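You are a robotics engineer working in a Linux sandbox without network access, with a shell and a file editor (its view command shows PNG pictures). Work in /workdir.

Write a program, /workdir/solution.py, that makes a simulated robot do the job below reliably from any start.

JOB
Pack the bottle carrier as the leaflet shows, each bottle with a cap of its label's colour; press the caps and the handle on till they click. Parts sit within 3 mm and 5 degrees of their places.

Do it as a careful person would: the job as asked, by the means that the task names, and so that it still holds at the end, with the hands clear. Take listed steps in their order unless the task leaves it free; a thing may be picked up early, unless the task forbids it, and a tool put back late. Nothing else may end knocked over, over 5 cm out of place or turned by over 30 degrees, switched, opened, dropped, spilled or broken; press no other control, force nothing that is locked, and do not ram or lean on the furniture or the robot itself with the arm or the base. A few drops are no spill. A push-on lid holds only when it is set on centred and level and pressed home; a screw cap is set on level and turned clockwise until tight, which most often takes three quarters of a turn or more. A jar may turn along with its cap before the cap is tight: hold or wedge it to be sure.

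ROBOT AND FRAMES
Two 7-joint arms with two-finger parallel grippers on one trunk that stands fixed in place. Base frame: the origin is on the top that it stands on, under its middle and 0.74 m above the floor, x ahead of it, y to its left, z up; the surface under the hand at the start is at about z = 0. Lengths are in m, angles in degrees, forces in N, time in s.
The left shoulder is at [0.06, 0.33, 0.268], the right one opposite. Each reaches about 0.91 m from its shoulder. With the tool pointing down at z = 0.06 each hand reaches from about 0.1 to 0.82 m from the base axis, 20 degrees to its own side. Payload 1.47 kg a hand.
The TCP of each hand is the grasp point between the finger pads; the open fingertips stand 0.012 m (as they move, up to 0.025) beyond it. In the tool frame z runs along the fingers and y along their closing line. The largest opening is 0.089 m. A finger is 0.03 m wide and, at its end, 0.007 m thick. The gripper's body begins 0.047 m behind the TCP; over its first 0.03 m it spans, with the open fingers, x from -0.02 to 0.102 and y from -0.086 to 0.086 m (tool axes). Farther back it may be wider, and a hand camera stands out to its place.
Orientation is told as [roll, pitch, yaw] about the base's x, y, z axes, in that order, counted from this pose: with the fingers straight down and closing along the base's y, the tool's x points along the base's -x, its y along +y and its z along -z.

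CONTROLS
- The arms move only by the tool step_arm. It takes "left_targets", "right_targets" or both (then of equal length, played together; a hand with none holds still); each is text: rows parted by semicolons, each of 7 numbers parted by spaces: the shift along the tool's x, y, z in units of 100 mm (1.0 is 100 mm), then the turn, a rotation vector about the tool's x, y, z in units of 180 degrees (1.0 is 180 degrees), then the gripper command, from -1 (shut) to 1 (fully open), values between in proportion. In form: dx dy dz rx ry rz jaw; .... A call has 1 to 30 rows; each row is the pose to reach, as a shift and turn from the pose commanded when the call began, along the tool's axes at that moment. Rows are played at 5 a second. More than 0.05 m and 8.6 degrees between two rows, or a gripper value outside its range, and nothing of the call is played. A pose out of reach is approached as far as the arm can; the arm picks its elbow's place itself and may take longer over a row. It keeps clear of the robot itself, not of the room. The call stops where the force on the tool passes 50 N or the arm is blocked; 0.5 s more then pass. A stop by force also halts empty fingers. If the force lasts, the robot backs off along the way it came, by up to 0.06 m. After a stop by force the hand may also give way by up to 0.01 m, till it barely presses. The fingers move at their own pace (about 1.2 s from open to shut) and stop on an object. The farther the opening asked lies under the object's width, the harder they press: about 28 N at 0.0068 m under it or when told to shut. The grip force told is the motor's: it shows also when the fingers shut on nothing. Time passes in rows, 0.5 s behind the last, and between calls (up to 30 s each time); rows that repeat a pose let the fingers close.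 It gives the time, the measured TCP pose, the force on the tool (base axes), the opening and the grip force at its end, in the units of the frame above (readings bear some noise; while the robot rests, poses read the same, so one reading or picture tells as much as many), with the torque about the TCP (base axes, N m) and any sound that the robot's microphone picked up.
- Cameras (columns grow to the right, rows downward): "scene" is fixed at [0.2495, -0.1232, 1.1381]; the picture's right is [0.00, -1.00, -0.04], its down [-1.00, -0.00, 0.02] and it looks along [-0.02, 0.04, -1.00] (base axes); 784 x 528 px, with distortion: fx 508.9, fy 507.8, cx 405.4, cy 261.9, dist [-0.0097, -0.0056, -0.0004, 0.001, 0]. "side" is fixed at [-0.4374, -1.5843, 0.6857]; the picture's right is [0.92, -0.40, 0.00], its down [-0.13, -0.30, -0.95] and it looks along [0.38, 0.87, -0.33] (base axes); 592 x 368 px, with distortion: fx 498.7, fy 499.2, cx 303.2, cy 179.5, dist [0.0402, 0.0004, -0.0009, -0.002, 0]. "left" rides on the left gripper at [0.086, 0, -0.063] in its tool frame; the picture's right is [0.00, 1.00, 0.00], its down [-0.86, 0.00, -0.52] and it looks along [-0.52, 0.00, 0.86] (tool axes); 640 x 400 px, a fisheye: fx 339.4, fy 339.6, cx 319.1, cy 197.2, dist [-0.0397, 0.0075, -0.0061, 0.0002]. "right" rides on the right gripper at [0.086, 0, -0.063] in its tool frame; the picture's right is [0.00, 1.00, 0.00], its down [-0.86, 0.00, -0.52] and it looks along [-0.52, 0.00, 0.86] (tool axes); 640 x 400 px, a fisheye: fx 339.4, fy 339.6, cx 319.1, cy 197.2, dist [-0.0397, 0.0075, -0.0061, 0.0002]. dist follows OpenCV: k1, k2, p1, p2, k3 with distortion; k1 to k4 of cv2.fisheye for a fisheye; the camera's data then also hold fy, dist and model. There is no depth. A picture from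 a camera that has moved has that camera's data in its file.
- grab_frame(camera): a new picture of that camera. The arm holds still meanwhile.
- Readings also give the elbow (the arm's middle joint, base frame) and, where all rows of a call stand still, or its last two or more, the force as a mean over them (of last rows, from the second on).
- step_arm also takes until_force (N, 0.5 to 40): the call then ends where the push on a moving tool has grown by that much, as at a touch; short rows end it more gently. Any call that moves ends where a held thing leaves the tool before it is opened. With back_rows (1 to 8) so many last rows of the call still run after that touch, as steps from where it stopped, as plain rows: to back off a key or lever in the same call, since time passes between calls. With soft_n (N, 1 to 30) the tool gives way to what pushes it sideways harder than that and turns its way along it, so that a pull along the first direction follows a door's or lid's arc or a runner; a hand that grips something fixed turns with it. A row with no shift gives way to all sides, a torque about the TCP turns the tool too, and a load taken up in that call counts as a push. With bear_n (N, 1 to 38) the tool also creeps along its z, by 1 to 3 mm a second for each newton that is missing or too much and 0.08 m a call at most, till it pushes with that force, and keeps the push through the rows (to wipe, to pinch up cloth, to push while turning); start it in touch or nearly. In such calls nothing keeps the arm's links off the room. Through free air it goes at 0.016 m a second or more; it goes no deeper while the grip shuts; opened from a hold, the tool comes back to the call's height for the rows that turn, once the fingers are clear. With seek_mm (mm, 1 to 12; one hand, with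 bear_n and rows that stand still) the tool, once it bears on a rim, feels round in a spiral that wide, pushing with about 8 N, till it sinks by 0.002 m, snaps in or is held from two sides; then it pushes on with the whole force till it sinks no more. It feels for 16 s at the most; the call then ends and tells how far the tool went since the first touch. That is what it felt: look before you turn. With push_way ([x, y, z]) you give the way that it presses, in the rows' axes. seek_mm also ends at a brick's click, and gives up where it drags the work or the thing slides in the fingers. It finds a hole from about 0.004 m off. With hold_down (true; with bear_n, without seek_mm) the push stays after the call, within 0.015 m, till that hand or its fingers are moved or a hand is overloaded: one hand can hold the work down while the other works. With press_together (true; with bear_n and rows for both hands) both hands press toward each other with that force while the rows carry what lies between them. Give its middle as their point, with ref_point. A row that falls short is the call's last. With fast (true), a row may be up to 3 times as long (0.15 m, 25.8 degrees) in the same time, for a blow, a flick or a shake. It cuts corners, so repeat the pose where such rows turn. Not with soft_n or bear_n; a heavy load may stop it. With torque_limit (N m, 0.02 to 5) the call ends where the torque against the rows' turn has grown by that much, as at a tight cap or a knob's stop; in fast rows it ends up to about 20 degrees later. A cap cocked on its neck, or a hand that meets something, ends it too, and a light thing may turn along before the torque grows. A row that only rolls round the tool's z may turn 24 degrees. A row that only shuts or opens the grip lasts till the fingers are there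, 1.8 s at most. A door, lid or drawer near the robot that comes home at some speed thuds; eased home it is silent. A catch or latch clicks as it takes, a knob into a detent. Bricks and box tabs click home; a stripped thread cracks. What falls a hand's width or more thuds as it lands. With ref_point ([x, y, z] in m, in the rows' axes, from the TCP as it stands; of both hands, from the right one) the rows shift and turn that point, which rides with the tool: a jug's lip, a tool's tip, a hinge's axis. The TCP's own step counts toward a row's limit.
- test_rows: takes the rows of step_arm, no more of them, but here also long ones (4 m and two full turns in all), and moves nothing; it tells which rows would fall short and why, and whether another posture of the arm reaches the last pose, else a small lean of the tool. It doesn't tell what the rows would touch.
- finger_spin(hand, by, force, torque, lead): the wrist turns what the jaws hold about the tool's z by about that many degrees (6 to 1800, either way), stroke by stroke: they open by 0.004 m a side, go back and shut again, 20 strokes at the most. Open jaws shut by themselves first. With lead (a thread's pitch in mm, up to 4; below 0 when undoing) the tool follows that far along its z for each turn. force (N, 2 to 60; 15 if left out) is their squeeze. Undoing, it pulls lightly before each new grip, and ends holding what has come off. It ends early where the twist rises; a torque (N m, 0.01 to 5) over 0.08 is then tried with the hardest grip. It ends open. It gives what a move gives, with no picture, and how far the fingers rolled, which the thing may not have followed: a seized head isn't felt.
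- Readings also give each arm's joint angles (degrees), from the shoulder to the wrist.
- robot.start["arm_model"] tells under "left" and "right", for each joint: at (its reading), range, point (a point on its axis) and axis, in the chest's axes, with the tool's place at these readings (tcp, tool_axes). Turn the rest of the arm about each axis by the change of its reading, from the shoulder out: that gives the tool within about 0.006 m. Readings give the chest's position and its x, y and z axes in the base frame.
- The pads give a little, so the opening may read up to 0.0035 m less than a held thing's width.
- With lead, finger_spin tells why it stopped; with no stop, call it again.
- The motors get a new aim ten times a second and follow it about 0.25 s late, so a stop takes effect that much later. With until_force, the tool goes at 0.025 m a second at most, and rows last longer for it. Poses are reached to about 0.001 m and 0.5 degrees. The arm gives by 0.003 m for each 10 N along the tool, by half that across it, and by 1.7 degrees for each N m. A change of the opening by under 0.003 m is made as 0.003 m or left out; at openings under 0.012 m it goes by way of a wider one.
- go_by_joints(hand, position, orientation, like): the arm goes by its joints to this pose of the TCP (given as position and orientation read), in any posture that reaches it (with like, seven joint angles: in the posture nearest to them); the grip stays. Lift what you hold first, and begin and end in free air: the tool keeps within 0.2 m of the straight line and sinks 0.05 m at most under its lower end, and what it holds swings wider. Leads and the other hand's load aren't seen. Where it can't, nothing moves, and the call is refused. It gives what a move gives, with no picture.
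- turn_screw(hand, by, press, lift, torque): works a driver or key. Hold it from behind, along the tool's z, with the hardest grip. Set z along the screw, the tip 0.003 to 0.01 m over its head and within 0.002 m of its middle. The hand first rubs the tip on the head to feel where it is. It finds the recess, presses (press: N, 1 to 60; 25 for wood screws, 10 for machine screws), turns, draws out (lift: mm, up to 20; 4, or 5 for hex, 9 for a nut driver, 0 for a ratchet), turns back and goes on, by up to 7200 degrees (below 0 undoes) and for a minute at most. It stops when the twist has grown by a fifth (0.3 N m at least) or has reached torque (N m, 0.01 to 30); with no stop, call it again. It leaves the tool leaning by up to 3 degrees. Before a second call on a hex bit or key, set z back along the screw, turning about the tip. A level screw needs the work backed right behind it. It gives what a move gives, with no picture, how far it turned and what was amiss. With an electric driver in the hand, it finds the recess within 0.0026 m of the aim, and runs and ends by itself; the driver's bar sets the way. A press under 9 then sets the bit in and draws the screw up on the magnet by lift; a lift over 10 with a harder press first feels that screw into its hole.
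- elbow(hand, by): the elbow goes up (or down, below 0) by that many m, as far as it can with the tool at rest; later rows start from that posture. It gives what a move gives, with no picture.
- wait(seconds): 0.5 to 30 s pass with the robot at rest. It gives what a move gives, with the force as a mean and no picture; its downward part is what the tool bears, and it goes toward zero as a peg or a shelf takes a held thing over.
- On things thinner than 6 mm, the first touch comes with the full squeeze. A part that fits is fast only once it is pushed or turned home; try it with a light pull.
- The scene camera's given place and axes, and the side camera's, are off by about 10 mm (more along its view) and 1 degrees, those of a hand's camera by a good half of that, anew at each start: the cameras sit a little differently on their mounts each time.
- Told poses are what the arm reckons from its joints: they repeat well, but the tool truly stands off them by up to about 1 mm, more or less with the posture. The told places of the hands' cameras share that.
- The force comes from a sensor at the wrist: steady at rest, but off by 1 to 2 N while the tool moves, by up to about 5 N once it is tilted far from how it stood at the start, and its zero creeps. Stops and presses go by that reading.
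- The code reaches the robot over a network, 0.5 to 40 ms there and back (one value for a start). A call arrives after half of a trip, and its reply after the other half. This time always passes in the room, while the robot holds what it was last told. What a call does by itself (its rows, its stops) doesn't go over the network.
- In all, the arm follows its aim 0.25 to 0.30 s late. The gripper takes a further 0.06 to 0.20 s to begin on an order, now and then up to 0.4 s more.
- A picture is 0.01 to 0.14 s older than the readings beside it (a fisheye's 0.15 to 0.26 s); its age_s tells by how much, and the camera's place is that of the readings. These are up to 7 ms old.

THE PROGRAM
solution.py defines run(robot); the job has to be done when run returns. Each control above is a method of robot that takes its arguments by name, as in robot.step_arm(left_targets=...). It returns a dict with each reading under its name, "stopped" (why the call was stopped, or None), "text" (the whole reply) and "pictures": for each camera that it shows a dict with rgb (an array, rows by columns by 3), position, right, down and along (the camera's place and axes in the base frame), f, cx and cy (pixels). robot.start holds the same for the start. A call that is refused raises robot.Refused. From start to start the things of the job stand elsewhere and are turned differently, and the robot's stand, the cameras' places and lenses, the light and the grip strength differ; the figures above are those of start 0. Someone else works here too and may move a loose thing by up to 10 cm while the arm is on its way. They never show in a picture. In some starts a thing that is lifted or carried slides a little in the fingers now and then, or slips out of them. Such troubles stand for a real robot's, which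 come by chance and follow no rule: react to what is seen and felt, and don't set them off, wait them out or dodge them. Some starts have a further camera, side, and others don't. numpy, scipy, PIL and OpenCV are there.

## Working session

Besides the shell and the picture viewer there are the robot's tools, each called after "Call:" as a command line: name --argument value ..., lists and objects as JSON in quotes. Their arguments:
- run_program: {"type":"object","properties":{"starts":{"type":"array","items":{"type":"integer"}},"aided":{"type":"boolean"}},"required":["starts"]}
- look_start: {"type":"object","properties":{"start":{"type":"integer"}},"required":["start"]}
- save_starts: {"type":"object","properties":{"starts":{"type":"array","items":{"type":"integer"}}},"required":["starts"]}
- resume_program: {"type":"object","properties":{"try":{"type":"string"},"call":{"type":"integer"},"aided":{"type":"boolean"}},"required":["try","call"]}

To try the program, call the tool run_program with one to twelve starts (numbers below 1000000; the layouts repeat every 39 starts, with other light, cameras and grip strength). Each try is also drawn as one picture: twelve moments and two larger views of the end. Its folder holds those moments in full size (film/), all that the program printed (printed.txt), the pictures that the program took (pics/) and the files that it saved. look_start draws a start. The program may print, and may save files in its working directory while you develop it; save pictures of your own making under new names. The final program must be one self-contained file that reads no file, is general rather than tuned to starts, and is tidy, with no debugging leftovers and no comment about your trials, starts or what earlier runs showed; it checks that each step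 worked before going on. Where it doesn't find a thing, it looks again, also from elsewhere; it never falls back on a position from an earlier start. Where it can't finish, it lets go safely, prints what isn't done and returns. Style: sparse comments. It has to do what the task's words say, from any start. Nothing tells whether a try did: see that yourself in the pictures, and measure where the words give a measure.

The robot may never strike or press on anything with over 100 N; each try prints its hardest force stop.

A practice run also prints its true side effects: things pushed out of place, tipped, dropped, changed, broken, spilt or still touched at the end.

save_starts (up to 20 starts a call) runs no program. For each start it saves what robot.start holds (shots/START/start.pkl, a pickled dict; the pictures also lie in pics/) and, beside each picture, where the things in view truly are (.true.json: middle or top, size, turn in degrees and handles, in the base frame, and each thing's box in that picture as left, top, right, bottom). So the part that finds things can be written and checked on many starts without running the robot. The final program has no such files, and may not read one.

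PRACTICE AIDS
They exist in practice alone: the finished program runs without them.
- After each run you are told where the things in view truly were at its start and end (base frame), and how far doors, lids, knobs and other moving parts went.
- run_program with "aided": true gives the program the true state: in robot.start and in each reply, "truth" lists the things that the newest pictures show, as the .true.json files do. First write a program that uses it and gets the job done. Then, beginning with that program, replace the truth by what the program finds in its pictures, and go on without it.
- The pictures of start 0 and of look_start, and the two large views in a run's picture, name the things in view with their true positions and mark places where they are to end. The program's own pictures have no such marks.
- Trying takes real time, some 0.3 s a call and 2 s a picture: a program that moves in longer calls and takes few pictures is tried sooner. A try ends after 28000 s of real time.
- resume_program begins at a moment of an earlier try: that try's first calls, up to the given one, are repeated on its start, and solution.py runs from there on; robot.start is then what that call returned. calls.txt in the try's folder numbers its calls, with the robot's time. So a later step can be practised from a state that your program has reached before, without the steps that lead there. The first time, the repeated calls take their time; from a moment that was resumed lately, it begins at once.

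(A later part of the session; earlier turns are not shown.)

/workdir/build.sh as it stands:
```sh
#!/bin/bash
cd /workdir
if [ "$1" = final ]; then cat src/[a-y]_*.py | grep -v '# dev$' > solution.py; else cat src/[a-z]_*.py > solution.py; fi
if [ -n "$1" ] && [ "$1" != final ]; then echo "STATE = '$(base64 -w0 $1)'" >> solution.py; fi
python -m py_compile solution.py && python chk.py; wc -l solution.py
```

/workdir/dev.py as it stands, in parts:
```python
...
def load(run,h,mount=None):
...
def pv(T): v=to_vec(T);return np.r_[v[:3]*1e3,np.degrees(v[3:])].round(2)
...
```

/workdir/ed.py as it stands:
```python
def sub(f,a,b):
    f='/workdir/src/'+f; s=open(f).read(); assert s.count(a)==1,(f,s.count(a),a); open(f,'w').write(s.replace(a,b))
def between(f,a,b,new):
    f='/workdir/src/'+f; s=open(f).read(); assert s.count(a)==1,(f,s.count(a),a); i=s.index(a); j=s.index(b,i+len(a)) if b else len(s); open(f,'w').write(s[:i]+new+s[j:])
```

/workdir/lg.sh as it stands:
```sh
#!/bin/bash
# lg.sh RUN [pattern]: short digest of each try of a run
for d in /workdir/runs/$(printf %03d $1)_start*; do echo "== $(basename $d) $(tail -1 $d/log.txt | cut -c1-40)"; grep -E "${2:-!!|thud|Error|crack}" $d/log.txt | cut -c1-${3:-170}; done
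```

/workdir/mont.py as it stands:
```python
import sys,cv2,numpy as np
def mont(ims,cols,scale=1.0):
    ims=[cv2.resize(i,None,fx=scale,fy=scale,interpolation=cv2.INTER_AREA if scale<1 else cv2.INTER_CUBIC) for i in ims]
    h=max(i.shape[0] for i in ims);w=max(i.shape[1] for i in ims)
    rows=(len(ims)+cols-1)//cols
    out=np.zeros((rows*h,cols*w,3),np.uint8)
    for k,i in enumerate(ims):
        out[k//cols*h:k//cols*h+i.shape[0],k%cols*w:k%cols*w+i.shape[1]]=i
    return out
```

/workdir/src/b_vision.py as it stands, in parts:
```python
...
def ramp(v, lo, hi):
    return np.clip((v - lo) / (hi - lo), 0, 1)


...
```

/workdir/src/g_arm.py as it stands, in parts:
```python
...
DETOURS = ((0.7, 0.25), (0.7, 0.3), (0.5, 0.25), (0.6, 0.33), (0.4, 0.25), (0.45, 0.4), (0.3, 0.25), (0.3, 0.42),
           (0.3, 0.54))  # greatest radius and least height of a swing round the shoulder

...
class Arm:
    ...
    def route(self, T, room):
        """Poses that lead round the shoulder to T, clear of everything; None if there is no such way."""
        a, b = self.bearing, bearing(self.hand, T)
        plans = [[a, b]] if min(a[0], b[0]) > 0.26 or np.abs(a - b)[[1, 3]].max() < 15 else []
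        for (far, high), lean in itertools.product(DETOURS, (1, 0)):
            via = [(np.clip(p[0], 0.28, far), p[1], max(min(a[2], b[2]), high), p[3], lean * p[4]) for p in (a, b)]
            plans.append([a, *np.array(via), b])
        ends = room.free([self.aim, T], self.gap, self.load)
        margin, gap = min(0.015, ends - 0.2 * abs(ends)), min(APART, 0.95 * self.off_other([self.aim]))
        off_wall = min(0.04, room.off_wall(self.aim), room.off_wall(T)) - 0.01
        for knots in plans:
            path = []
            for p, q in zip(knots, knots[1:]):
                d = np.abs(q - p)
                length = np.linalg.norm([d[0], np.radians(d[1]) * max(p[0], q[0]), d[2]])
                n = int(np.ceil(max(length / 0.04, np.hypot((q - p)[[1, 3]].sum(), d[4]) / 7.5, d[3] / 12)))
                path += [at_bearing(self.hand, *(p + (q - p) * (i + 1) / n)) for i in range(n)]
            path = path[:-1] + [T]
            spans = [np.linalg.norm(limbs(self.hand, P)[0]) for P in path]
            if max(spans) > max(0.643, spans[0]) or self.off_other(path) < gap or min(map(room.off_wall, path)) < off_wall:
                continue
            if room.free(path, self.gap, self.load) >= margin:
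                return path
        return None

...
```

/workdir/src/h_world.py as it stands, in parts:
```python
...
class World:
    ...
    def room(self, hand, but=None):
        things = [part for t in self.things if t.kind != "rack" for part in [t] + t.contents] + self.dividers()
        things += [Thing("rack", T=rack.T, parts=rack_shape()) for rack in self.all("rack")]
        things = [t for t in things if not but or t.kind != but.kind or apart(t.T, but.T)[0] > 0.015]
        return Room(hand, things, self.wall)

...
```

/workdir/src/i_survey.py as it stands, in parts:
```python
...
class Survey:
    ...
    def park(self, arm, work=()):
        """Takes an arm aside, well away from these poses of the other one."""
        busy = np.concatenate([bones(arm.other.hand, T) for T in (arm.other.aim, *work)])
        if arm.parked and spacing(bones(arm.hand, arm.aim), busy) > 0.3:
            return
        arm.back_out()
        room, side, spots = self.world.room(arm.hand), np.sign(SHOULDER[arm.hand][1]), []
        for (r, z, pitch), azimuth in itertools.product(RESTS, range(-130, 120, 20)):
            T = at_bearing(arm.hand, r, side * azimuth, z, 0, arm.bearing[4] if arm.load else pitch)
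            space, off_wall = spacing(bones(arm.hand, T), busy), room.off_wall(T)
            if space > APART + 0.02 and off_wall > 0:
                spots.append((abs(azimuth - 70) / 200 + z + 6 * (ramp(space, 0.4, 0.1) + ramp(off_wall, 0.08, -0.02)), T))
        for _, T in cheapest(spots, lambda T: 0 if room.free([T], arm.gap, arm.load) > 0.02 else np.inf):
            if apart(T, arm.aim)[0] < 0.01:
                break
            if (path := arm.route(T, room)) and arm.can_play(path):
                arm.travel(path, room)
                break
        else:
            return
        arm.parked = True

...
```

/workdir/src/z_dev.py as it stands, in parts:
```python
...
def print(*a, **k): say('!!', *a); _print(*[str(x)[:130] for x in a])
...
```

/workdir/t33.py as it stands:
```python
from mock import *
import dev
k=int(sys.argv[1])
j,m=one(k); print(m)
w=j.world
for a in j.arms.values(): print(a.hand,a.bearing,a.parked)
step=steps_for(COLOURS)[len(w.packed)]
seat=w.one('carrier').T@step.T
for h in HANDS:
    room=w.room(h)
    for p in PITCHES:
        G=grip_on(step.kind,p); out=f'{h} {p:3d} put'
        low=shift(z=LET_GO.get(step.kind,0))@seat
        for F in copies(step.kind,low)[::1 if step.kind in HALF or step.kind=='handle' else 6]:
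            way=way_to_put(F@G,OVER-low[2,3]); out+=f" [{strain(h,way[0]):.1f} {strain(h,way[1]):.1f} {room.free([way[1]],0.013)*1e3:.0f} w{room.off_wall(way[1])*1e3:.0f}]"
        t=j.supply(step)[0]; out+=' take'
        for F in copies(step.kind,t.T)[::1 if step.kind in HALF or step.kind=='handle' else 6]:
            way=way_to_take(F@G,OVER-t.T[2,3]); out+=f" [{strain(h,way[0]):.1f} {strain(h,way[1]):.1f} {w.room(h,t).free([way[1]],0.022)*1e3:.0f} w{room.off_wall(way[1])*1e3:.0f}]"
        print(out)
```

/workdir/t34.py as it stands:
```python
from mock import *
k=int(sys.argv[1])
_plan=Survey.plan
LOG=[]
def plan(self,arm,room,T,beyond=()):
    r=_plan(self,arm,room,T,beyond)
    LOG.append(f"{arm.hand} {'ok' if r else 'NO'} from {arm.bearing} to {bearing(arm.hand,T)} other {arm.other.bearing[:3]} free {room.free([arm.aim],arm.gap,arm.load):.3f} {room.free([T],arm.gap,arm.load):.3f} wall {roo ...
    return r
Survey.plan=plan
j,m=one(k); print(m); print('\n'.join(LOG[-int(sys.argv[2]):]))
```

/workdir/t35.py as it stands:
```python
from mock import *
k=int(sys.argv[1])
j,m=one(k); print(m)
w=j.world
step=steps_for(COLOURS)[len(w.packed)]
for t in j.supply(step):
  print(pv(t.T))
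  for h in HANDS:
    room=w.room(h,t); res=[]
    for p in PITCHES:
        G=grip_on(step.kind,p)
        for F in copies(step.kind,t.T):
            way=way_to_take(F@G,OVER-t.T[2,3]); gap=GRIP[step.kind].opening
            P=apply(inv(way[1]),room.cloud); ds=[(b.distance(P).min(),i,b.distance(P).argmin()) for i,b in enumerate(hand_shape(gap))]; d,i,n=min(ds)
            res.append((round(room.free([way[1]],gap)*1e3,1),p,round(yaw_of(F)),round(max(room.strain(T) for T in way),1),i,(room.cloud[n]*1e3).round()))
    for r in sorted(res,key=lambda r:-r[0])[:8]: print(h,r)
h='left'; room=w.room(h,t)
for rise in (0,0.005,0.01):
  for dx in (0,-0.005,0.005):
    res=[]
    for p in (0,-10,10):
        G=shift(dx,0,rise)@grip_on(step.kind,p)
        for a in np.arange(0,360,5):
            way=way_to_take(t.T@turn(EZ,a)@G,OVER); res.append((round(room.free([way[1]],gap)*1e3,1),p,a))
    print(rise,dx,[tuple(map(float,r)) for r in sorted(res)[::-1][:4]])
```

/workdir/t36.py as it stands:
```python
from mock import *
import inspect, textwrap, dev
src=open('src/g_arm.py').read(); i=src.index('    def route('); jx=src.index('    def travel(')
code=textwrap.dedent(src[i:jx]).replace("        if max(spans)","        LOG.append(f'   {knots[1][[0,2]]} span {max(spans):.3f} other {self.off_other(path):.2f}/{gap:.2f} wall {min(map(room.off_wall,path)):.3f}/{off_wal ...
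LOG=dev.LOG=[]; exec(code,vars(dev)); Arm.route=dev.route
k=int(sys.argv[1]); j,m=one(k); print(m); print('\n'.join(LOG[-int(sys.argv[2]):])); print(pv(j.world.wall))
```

```bash
cd /workdir && export OMP_NUM_THREADS=1; python t34.py 10 7; python t36.py 10 18 | cut -c1-120; python t33.py 10 | cut -c1-200
```

```text
10 FAIL long divider: no hand can take the long divider rows 354 wall 0.015 apart 0.24 1s 
left ok from [  0.65 -36.95   0.23 -23.05   0.  ] to [  0.6  -40.35   0.27  40.35  20.  ] other [  0.2 -70.    0.6] free 0.030 0.030 wall 0.107 apart 0.48 span 0.511
left ok from [  0.6  -40.35   0.27  40.35  20.  ] to [  0.64 -36.85   0.23 116.85   0.  ] other [  0.2 -70.    0.6] free 0.030 0.030 wall 0.123 apart 0.54 span 0.604
right ok from [  0.2 -70.    0.6   0.  -25. ] to [   0.58   25.44    0.3  -105.44    0.  ] other [   0.2 -110.     0.6] free 0.030 0.030 wall 0.461 apart 0.39 span 0.570
right ok from [   0.58   25.44    0.3  -105.44    0.  ] to [  0.58  27.89   0.23 -27.89   0.  ] other [   0.2 -110.     0.6] free 0.030 0.030 wall 0.439 apart 0.39 span 0.548
right ok from [  0.58  27.89   0.23 -27.89   0.  ] to [ 0.6  29.91  0.3  50.09  0.  ] other [   0.2 -110.     0.6] free 0.030 0.030 wall 0.334 apart 0.39 span 0.591
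right ok from [ 0.6  29.91  0.3  50.09  0.  ] to [  0.58  28.01   0.23 111.99   0.  ] other [   0.2 -110.     0.6] free 0.030 0.030 wall 0.400 apart 0.39 span 0.547
left NO from [   0.2 -110.     0.6    0.   -25. ] to [  0.65 -14.6    0.26 -10.4   30.  ] other [  0.2 -70.    0.6] free 0.030 0.030 wall 0.033 apart 0.66 span 0.490
10 FAIL long divider: no hand can take the long divider rows 354 wall 0.015 apart 0.24 3s 
   [0.28 0.26] span 0.603 other 0.22/0.17 wall 0.028/0.023 free -0.016/0.015
   [0.28 0.26] span 0.619 other 0.22/0.17 wall -0.060/0.023 free -0.009/0.015
   [0.28 0.3 ] span 0.603 other 0.21/0.17 wall 0.032/0.023 free -0.007/0.015
   [0.28 0.3 ] span 0.634 other 0.21/0.17 wall -0.060/0.023 free 0.001/0.015
   [0.28 0.26] span 0.603 other 0.26/0.17 wall 0.010/0.023 free -0.016/0.015
   [0.28 0.26] span 0.599 other 0.26/0.17 wall -0.060/0.023 free -0.009/0.015
   [0.28 0.33] span 0.606 other 0.21/0.17 wall 0.024/0.023 free -0.001/0.015
   [0.28 0.33] span 0.608 other 0.22/0.17 wall -0.057/0.023 free 0.011/0.015
   [0.28 0.26] span 0.603 other 0.29/0.17 wall -0.032/0.023 free -0.016/0.015
   [0.28 0.26] span 0.599 other 0.29/0.17 wall -0.060/0.023 free -0.009/0.015
   [0.28 0.4 ] span 0.608 other 0.25/0.17 wall -0.010/0.023 free 0.021/0.015
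   [0.28 0.4 ] span 0.602 other 0.26/0.17 wall -0.043/0.023 free 0.030/0.015
   [0.28 0.26] span 0.603 other 0.31/0.17 wall -0.079/0.023 free -0.016/0.015
   [0.28 0.26] span 0.599 other 0.31/0.17 wall -0.060/0.023 free -0.009/0.015
   [0.28 0.42] span 0.607 other 0.29/0.17 wall -0.063/0.023 free 0.027/0.015
   [0.28 0.42] span 0.600 other 0.30/0.17 wall -0.037/0.023 free 0.030/0.015
   [0.28 0.54] span 0.626 other 0.31/0.17 wall -0.032/0.023 free 0.030/0.015
   [0.28 0.54] span 0.619 other 0.32/0.17 wall 0.006/0.023 free 0.030/0.015
[567.77 458.95   0.     0.     0.    -3.53]
10 FAIL long divider: no hand can take the long divider rows 354 wall 0.015 apart 0.24 1s 
left [   0.2 -110.     0.6    0.   -25. ] True
right [  0.2 -70.    0.6   0.  -25. ] True
left   0 put [inf 0.5 -4 w138] [2.1 2.1 -4 w117] take [inf inf 11 w87] [inf inf 11 w74]
left -10 put [inf inf -9 w153] [2.1 2.1 -9 w106] take [inf inf 12 w90] [inf inf 12 w64]
left  10 put [0.6 0.0 3 w127] [3.2 2.2 3 w129] take [inf 1.5 12 w83] [inf inf 12 w85]
left -20 put [inf inf -13 w160] [2.1 2.1 -13 w97] take [inf inf 13 w91] [inf inf 13 w55]
left  20 put [0.0 0.0 -2 w117] [inf 3.0 -2 w142] take [0.0 0.3 10 w74] [inf inf 10 w88]
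left -30 put [inf inf -25 w165] [2.1 2.1 -25 w90] take [inf inf 13 w92] [inf inf 13 w48]
left  30 put [0.0 0.0 7 w109] [inf inf 7 w157] take [0.0 0.0 9 w66] [inf inf 9 w90]
left  40 put [0.0 0.0 -16 w104] [inf inf -16 w161] take [0.0 0.0 6 w61] [inf inf 6 w91]
right   0 put [0.3 0.3 -4 w470] [0.2 0.2 -4 w328] take [inf inf 11 w258] [inf inf 11 w207]
right -10 put [0.3 0.3 -9 w494] [0.2 0.2 -9 w317] take [inf inf 12 w271] [inf inf 12 w203]
right  10 put [0.3 0.3 3 w434] [0.2 0.2 3 w341] take [inf inf 12 w247] [inf inf 12 w212]
right -20 put [0.3 0.3 -13 w491] [0.4 0.2 -13 w309] take [inf inf 13 w270] [inf inf 13 w200]
right  20 put [0.3 0.3 -2 w398] [0.2 0.2 -2 w358] take [inf inf 10 w237] [inf inf 10 w218]
right -30 put [0.3 0.3 -25 w489] [0.8 0.2 -25 w299] take [inf inf 13 w269] [inf inf 13 w197]
right  30 put [0.3 0.3 7 w362] [0.2 0.2 7 w376] take [inf inf 9 w225] [inf inf 9 w225]
right  40 put [0.3 0.3 -16 w328] [0.2 0.2 -16 w395] take [inf inf 6 w212] [inf inf 6 w233]
```

View /workdir/shots/10/pics/000_scene.png

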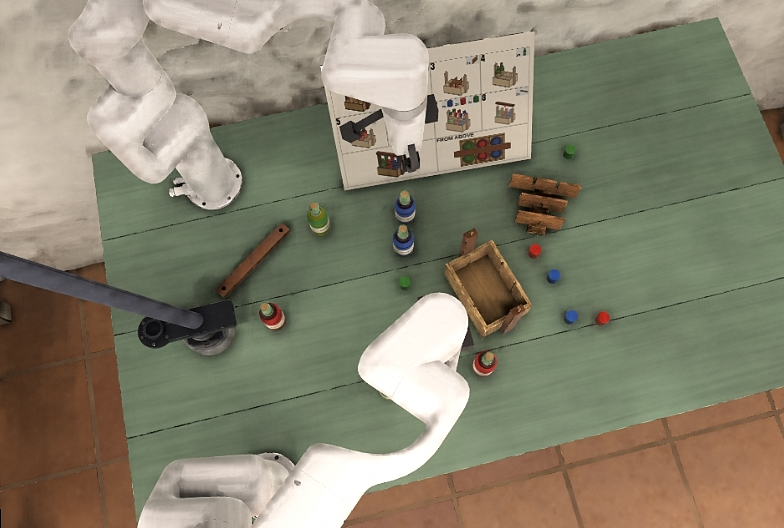

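```bash
cd /workdir && export OMP_NUM_THREADS=1; cat > e.py <<'EOF'
from ed import *
between('g_arm.py', "        for (far, high), lean in itertools.product(DETOURS", "        ends = room.free", '''        pairs = sorted(itertools.product(DETOURS, repeat=2), key=lambda pair: pair[0] != pair[1])
        for pair, lean in itertools.product(pairs, (1, 0)):
            via = [(np.clip(p[0], 0.28, far), p[1], max(min(a[2], b[2]), high), p[3], lean * p[4])
                   for p, (far, high) in zip((a, b), pair)]
            plans.append([a, *np.array(via), b])
''')
sub('i_survey.py', "abs(azimuth - 70) / 200 + z + 6 * (ramp(space, 0.4, 0.1) + ramp(off_wall, 0.08, -0.02))", "abs(azimuth - 70) / 200 + 4 * z + 3 * (ramp(space, 0.35, 0.1) + ramp(off_wall, 0.08, -0.04))")
EOF
python e.py; python - <<'EOF'
from dev import *
LAY=pickle.load(open('lay.pkl','rb'))
for kind,c,T in LAY[16]: print(kind,c,pv(T)) if kind=='handle' else 0
import json
for c in ('scene','left','right'):
  for t in json.load(open(f'shots/16/pics/000_{c}.true.json'))['things']:
    if 'handle' in t['name']: print(t)
EOF
timeout 560 python mock.py
```

```text
handle None [ -11.6  1051.63    0.     -0.      0.     -0.4 ]
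 0 ok rows 2660 wall 0.038 apart 0.17 36s r30 r0 r0 r0 r0 l0 l-20 l0 l0 r0 r-10 r-20 r-30 r0 r-30 r0
 1 ok rows 2856 wall 0.034 apart 0.18 40s l30 r0 r0 r10 l0 l0 l0 l0 l0 l-10 l-30 l0 r0 r0 r0 r-0
 2 ok rows 2599 wall 0.031 apart 0.19 32s r10 r-20 r0 r-10 r-10 r0 r0 r0 r0 r-10 r-20 r0 r0 r0 r-10 r-10
 3 ok rows 2523 wall 0.032 apart 0.21 25s r30 l0 l0 l0 l0 l0 l0 l0 l-10 l0 l-20 l0 l0 l0 l0 l0
 4 ok rows 2631 wall 0.055 apart 0.20 30s l30 r0 r0 r0 r0 r0 l0 l0 l-20 r0 r-20 r0 r0 r0 r-20 r-0
 5 ok rows 2466 wall 0.065 apart 0.20 30s l30 l0 l0 l0 l0 l0 l0 l0 l-10 l0 l0 l0 l10 l-10 l-20 l-0
 6 ok rows 2546 wall 0.046 apart 0.19 29s r30 r0 r0 r10 l0 l0 l-10 l0 l0 l0 l0 l0 l0 l0 r0 l0
 7 ok rows 2584 wall 0.054 apart 0.19 32s r30 r0 r0 l-10 l-10 l0 l0 l0 l-10 l0 l0 r0 r0 r0 r0 l-0
 8 ok rows 2490 wall 0.054 apart 0.20 32s r30 r0 r0 r0 l0 l-10 l-10 l0 l0 l0 l0 r0 r-30 r0 r-20 l0
 9 ok rows 2619 wall 0.058 apart 0.19 32s r30 r10 r0 l0 l-10 l0 l0 l0 l0 l0 l10 l0 r-30 r0 r0 r0
10 FAIL green cap: no hand can take the green cap rows 1548 wall 0.015 apart 0.17 26s l30 l20 l20 r0 r0 r0 r10 r0 r10 r0
11 ok rows 2636 wall 0.040 apart 0.19 34s r30 r0 r0 r0 l-10 l0 l0 l0 l-10 l0 r0 r0 r-20 r0 r0 l-0
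12 ok rows 2715 wall 0.088 apart 0.19 36s l30 l-10 l-20 l0 l0 l-10 l-20 l0 l0 l-10 l-20 l-10 l-10 l-10 l0 l-0
13 ok rows 2721 wall 0.048 apart 0.19 32s l30 r0 r0 r0 r0 r0 r0 l0 l-20 l0 l0 l0 r-20 r-10 l20 l-0
14 ok rows 2604 wall 0.074 apart 0.19 29s r30 r0 r0 r0 l0 l0 l0 l0 l0 r0 r-30 r0 r-20 r-10 r-30 r10
15 ok rows 2679 wall 0.034 apart 0.19 29s r30 r0 r0 r0 r-10 r0 r0 r0 r0 r0 r-10 r-30 l-10 r0 r0 r-0
16 FAIL handle: no hand can take the handle rows 2407 wall 0.030 apart 0.19 29s r30 l0 l0 l0 l0 l0 l0 l0 l-10 l0 l-10 l0 l-20 l0 l0
17 ok rows 2214 wall 0.035 apart 0.21 50s r30 r0 r0 r0 r-20 r0 r-20 r0 r0 r0 r10 r0 r0 r0 r0 r0
18 ok rows 2606 wall 0.046 apart 0.19 30s r30 r0 r0 r0 r0 r0 r0 l0 l0 l0 r-20 r0 r-20 r0 r0 l-0
19 ok rows 2528 wall 0.040 apart 0.19 30s r30 r0 r0 r0 r0 l0 l0 l0 l-20 l0 l0 r0 r10 r0 l10 l-0
20 ok rows 2866 wall 0.049 apart 0.19 31s r30 r0 r-20 r0 r0 r0 l0 l0 r-10 r0 r20 r0 r-10 r-10 r-30 r0
21 ok rows 2754 wall 0.039 apart 0.18 32s r30 r0 r0 r0 r0 r0 r0 r-10 l0 l0 l-10 r0 r0 l10 r-20 l0
22 ok rows 2728 wall 0.035 apart 0.17 31s r30 r0 r-20 r0 r0 r0 r0 r-10 r-10 r0 r-30 r0 r-10 r0 r-20 l0
23 ok rows 2606 wall 0.047 apart 0.19 28s r30 r0 l0 l0 l0 l0 l0 l0 l0 l0 l0 l0 r0 r0 r-30 l-10
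24 ok rows 2549 wall 0.054 apart 0.19 30s r30 r0 r0 l0 l-20 l0 l0 l0 l0 l0 l0 l0 l-30 l0 r0 l0
25 ok rows 2827 wall 0.052 apart 0.19 30s r30 r0 l0 l0 l0 l0 l0 l0 l-20 l0 l-20 l0 r0 l0 r-30 l-0
26 ok rows 2712 wall 0.032 apart 0.19 31s r30 r-10 r-20 r0 r-10 r-10 r-20 r0 r0 r0 r-10 r-10 r-10 r-10 r-10 r-0
27 ok rows 2633 wall 0.076 apart 0.21 27s l30 r0 r0 r0 l0 r0 l-10 l0 l0 l0 l-30 l0 r0 r0 r0 r0
28 ok rows 2595 wall 0.050 apart 0.19 31s r30 r0 l0 l0 l0 l0 l-20 l0 l0 r0 r30 r0 r-10 r0 l0 l0
29 ok rows 2577 wall 0.057 apart 0.26 28s r30 r0 r0 r0 l-10 l0 l0 l0 l0 l0 r0 r-20 r-30 r0 r-10 l0
30 ok rows 2700 wall 0.074 apart 0.19 27s r30 r0 r0 r0 l0 l0 r0 l0 l0 l0 r0 l0 l0 l0 l0 l0
31 ok rows 2582 wall 0.045 apart 0.19 30s l30 l0 l0 l0 l-10 l0 l-20 l0 l0 l0 r0 l0 l-20 l0 l-10 l-0
32 ok rows 2689 wall 0.064 apart 0.18 27s r30 l0 r0 l0 l0 l0 l0 l0 l0 r0 r-10 r0 l0 l0 l0 l-0
33 ok rows 2705 wall -0.024 apart 0.19 24s l10 l-10 l0 l-20 l-30 l-10 l-20 l0 l-10 l-20 l-30 l-10 l-20 l0 l-10 r30
34 ok rows 2720 wall 0.044 apart 0.19 27s r30 r0 r0 r0 l0 l0 l0 l0 l-10 r0 l-20 l0 l20 l0 r0 r-0
```

```bash
cd /workdir && export OMP_NUM_THREADS=1; python t34.py 10 4 & python t35.py 10 2>&1 | head -20 | sed 's/np.float64//g'; wait
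```

```text
10 FAIL green cap: no hand can take the green cap rows 1548 wall 0.015 apart 0.17 23s l30 l20 l20 r0 r0 r0 r10 r0 r10 r0
left NO from [   0.2 -130.     0.6    0.   -25. ] to [  0.67 -11.11   0.24  15.11  30.  ] other [  0.4  -70.     0.36] free 0.030 0.030 wall 0.045 apart 0.62 span 0.508
left NO from [   0.2 -130.     0.6    0.   -25. ] to [  0.69 -13.59   0.24  32.59  30.  ] other [  0.4  -70.     0.36] free 0.030 0.030 wall 0.073 apart 0.60 span 0.537
left NO from [   0.2 -130.     0.6    0.   -25. ] to [   0.72  -11.67    0.23 -149.33  -20.  ] other [  0.4  -70.     0.36] free 0.030 0.030 wall 0.067 apart 0.63 span 0.606
left NO from [   0.2 -130.     0.6    0.   -25. ] to [   0.69  -13.59    0.24 -147.41  -30.  ] other [  0.4  -70.     0.36] free 0.030 0.030 wall 0.073 apart 0.60 span 0.537
10 FAIL green cap: no hand can take the green cap rows 1548 wall 0.015 apart 0.17 23s l30 l20 l20 r0 r0 r0 r10 r0 r10 r0
[842. 209.   0.   0.   0. 139.]
left ((10.1), 40, 139, (inf), 5, array([777., 136.,  22.]))
left ((10.1), 40, 154, (inf), 5, array([777., 136.,  22.]))
left ((10.1), 40, 169, (inf), 0, array([779., 142.,   8.]))
left ((10.1), 40, -176, (inf), 2, array([764., 237.,  23.]))
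left ((10.1), 40, -161, inf, 2, array([764., 235.,  25.]))
left ((10.1), 40, -146, inf, 2, array([764., 235.,  25.]))
left ((10.1), 40, -131, inf, 5, array([766., 259.,  60.]))
left ((10.1), 40, -116, inf, 5, array([766., 259.,  60.]))
right ((10.1), 40, 139, (inf), 5, array([777., 136.,  22.]))
right ((10.1), 40, 154, (inf), 5, array([777., 136.,  22.]))
right ((10.1), 40, 169, (inf), 0, array([779., 142.,   8.]))
right ((10.1), 40, -176, (inf), 2, array([764., 237.,  23.]))
right ((10.1), 40, -161, (inf), 2, array([764., 235.,  25.]))
right ((10.1), 40, -146, inf, 2, array([764., 235.,  25.]))
right ((10.1), 40, -131, inf, 5, array([766., 259.,  60.]))
right ((10.1), 40, -116, inf, 5, array([766., 259.,  60.]))
0 0 [(9.6, 10.0, 340.0), (9.6, 10.0, 335.0), (9.6, 10.0, 330.0), (9.6, 10.0, 325.0)]
0 -0.005 [(9.6, 10.0, 355.0), (9.6, 10.0, 350.0), (9.6, 10.0, 345.0), (9.6, 10.0, 340.0)]
```

```bash
cd /workdir && export OMP_NUM_THREADS=1; cat > e.py <<'EOF'
from ed import *
sub('g_arm.py', "(0.3, 0.54))  # greatest", "(0.3, 0.54), (0.2, 0.6))  # greatest")
sub('g_arm.py', "via = [(np.clip(p[0], 0.28, far), p[1]", "via = [(min(max(p[0], 0.28), far), p[1]")
sub('i_survey.py', "range(-130, 120, 20)", "range(-90, 120, 20)")
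EOF
python e.py; python mock.py 10 35 36 37 38 33; python - <<'EOF'
import json,glob
for f in glob.glob('/workdir/shots/16/pics/*.true.json'):
  print(f[-25:],[t['name'] for t in json.load(open(f))['things']])
EOF
```

```text
10 ok rows 2701 wall 0.001 apart 0.18 31s l30 l20 l20 r0 r10 r0 r10 r0 r10 r0 l20 l10 r20 r10 r10 r-0
35 ok rows 2498 wall 0.058 apart 0.20 31s r30 r0 r0 l0 l0 l0 l-10 l0 l0 l0 l0 l0 l-10 l0 l-10 r0
36 ok rows 2865 wall 0.048 apart 0.19 34s r30 r0 r0 r0 r0 r0 r0 r0 l-20 l0 r0 l0 r-20 l0 r-10 l-0
37 ok rows 2696 wall 0.035 apart 0.22 38s r30 l0 l0 l0 l-20 l0 l0 l-10 l-20 l0 l0 l0 l0 r0 l-20 l-0
38 ok rows 2727 wall 0.048 apart 0.18 30s l10 l0 l-10 l0 l0 l0 l0 l-10 l0 l0 l0 l0 r0 r0 l0 l-0
33 ok rows 2705 wall -0.024 apart 0.19 32s l10 l-10 l0 l-20 l-30 l-10 l-20 l0 l-10 l-20 l-30 l-10 l-20 l0 l-10 r30
6/pics/000_side.true.json ['wooden bottle carrier', 'long divider', 'short divider', 'short divider', 'oil bottle', 'oil bottle', 'vinegar bottle', 'vinegar bottle', 'must bottle', 'must bottle', 'green bottle cap', 'green bottle cap', 'red bottle cap', 'red bottle cap', 'blue bottle cap', 'blue bottle cap']
/pics/000_scene.true.json ['wooden bottle carrier', 'long divider', 'short divider', 'short divider', 'oil bottle', 'oil bottle', 'vinegar bottle', 'vinegar bottle', 'must bottle', 'must bottle', 'green bottle cap', 'green bottle cap', 'red bottle cap', 'red bottle cap', 'blue bottle cap', 'blue bottle cap']
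/pics/000_right.true.json ['wooden bottle carrier', 'long divider', 'short divider', 'short divider', 'oil bottle', 'oil bottle', 'vinegar bottle', 'vinegar bottle', 'must bottle', 'must bottle', 'green bottle cap', 'green bottle cap', 'red bottle cap', 'red bottle cap', 'blue bottle cap', 'blue bottle cap']
6/pics/000_left.true.json ['wooden bottle carrier', 'long divider', 'short divider', 'short divider', 'oil bottle', 'oil bottle', 'vinegar bottle', 'vinegar bottle', 'must bottle', 'must bottle', 'green bottle cap', 'green bottle cap', 'red bottle cap', 'red bottle cap', 'blue bottle cap', 'blue bottle cap']
```

```bash
cd /workdir && ./build.sh | tail -3
```

```text
unused lift in taking
unused ok in look
1838 solution.py
```

Call:
run_program --starts '[16]'

```text
start 16: the program ran to its end; ended at 910 s after 612 calls; force stops 0; side effects: none; picture: runs/030_start16/film.png
truly, at the start (base frame, m): wooden bottle carrier middle [0.289, 0.261, 0.089], turned -89.0 degrees; long divider middle [0.446, -0.022, 0.038], turned -115.0 degrees; short divider middle [0.374, 0.012, 0.038], turned -115.0 degrees; short divider middle [0.41, -0.005, 0.038], turned -115.0 degrees; oil bottle middle [0.197, 0.651, 0.063], turned 138.0 degrees; oil bottle middle [0.427, 0.365, 0.063], turned 40.0 degrees; vinegar bottle middle [0.328, 0.523, 0.063], turned 134.0 degrees; vinegar bottle middle [0.436, 0.568, 0.063], turned -63.0 degrees; must bottle middle [0.186, 0.292, 0.063], turned 116.0 degrees; must bottle middle [0.056, 0.532, 0.063], turned -41.0 degrees; green bottle cap middle [0.186, 0.163, 0.014], turned -140.0 degrees; green bottle cap middle [0.317, 0.04, 0.014], turned -133.0 degrees; red bottle cap middle [0.295, -0.057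, 0.014], turned 93.0 degrees; red bottle cap middle [0.068, 0.175, 0.014], turned -8.0 degrees; blue bottle cap middle [0.443, 0.147, 0.014], turned -179.0 degrees; blue bottle cap middle [0.407, 0.197, 0.014], turned -90.0 degrees
truly, at the end (base frame, m): wooden bottle carrier middle [0.291, 0.26, 0.089], turned -89.0 degrees; long divider middle [0.291, 0.26, 0.038], turned -89.0 degrees; short divider middle [0.291, 0.284, 0.038], turned 1.0 degrees; short divider middle [0.292, 0.235, 0.038], turned 1.0 degrees; oil bottle middle [0.315, 0.308, 0.071], turned 35.0 degrees; oil bottle middle [0.267, 0.309, 0.071], turned 101.0 degrees; vinegar bottle middle [0.316, 0.259, 0.071], turned 103.0 degrees; vinegar bottle middle [0.267, 0.258, 0.071], turned 162.0 degrees; must bottle middle [0.318, 0.211, 0.071], turned 178.0 degrees; must bottle middle [0.267, 0.211, 0.071], turned 171.0 degrees; green bottle cap middle [0.315, 0.308, 0.124], turned -79.0 degrees; green bottle cap middle [0.267, 0.309, 0.124], turned -56.0 degrees; red bottle cap middle [0.267, 0.258, 0.124], turned 140.0 degrees; red bottle cap middle [0.316, 0.259, 0.124], turned 70.0 degrees; blue bottle cap middle [0.267, 0.211, 0.124], turned 170.0 degrees; blue bottle cap middle [0.318, 0.211, 0.124], turned -148.0 degrees
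```

View /workdir/runs/030_start16/film.png

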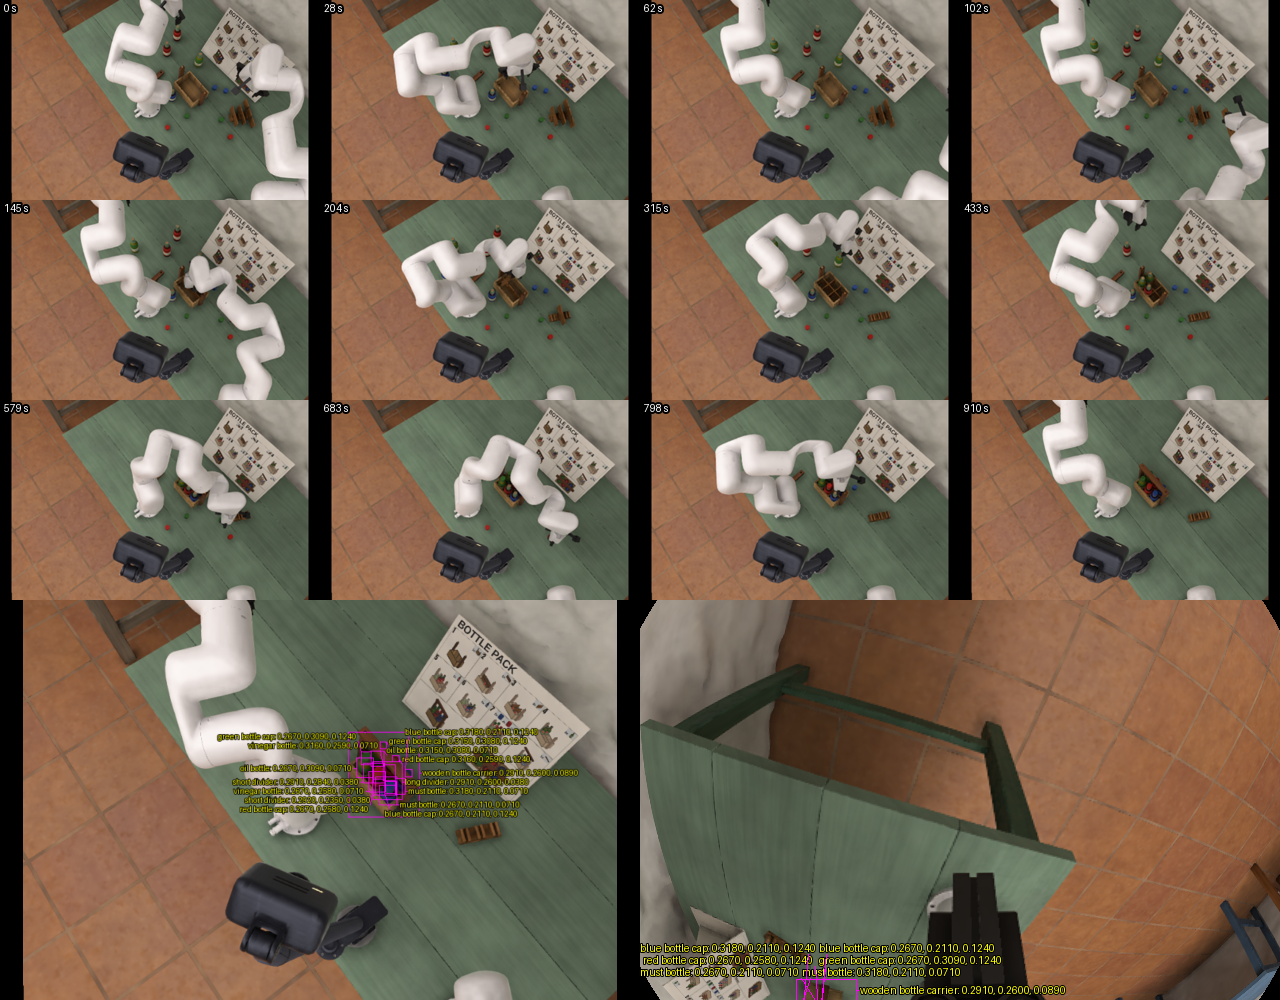

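```bash
cd /workdir && ./lg.sh 30 '!!|thud|Error|crack|prepare|height|snap|LOST|=====' 200; ls runs/030_start16 | grep -v '^s[0-9]' | tr '\n' ' '
```

```text
== 030_start16 [612 t910 p78] end cpu 59
[63 t80 p14] prepare ('green', 'red', 'blue') lea(513,210) car(289,261) gbot(430,366) rbot(328,526) rbot(437,572) bcap(407,198) bcap(444,146) rac(411,-5) gcap(318,40) rcap(296,-57) rcap(68,174) gbot(1
[67 t86 p15] go_over ===== long divider right lon(445,-22) [ 0.52 40.18  0.07 24.42 30.  ]
[107 t148 p18]    height 2.3
[130 t175 p19] go_over ===== short divider left sho(373,11) [  0.46 -48.45   0.07 -66.99  -0.  ]
[171 t236 p22]    height 2.6
[175 t242 p23] go_over ===== short divider left sho(408,-6) [  0.49 -46.71   0.07 -68.69  -0.  ]
[215 t303 p26]    height 2.6
[219 t306 p27] go_over ===== green bottle left gbot(427,365) [ 0.37  5.44  0.13 -5.01  0.  ]
[246 t349 p31] go_over ===== green bottle left gbot(197,651) [ 0.35 66.91  0.13 -6.9  -0.  ]
[272 t390 p35] go_over ===== red bottle left rbot(435,568) [ 0.44 32.4   0.13 -2.4   0.  ]
[301 t436 p39] go_over ===== red bottle left rbot(327,523) [ 0.33 35.82  0.13 -5.78 -0.  ]
[331 t480 p43] go_over ===== blue bottle left bbot(56,531) [ 0.2  91.07  0.13 -1.02  0.  ]
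[360 t527 p47] go_over ===== blue bottle left bbot(185,292) [  0.13 -16.84   0.13   1.84 -10.  ]
[385 t570 p51] go_over ===== green cap left gcap(317,40) [  0.39 -48.45   0.03   4.01  -0.  ]
[412 t614 p54]    heard snap
[413 t615 p54]    height 2.3
[419 t624 p55] go_over ===== green cap left gcap(187,163) [  0.21 -53.2    0.03 -36.47 -10.  ]
[447 t667 p58]    heard snap
[448 t668 p58]    height 2.5
[453 t675 p59] go_over ===== red cap left rcap(295,-57) [  0.45 -58.75   0.03  -1.17  -0.  ]
[480 t718 p62]    heard snap
[482 t720 p62]    height 2.2
[488 t729 p63] go_over ===== red cap left rcap(68,175) [  0.16 -86.64   0.03  11.56 -20.  ]
[516 t772 p66]    heard snap
[518 t774 p66]    height 2.4
[522 t780 p67] go_over ===== blue cap left bcap(443,147) [  0.42 -25.58   0.03  -4.4    0.  ]
[542 t810 p70]    heard snap
[548 t818 p71] go_over ===== blue cap left bcap(407,198) [  0.37 -20.9    0.03   5.96   0.  ]
[575 t860 p74]    heard snap
[576 t861 p74]    height 2.2
[581 t865 p75] go_over ===== handle left han(141,432) [  0.16  42.62   0.03 -34.67 -30.  ]
[607 t902 p78]    heard snap
calls.txt film film.png log.txt pics printed.txt solution.py state107.pkl state171.pkl state215.pkl state240.pkl state268.pkl state296.pkl state323.pkl state355.pkl state381.pkl state413.pkl state448.pkl state482.pkl state518.pkl state544.pkl state576.pkl state63.pkl 
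```

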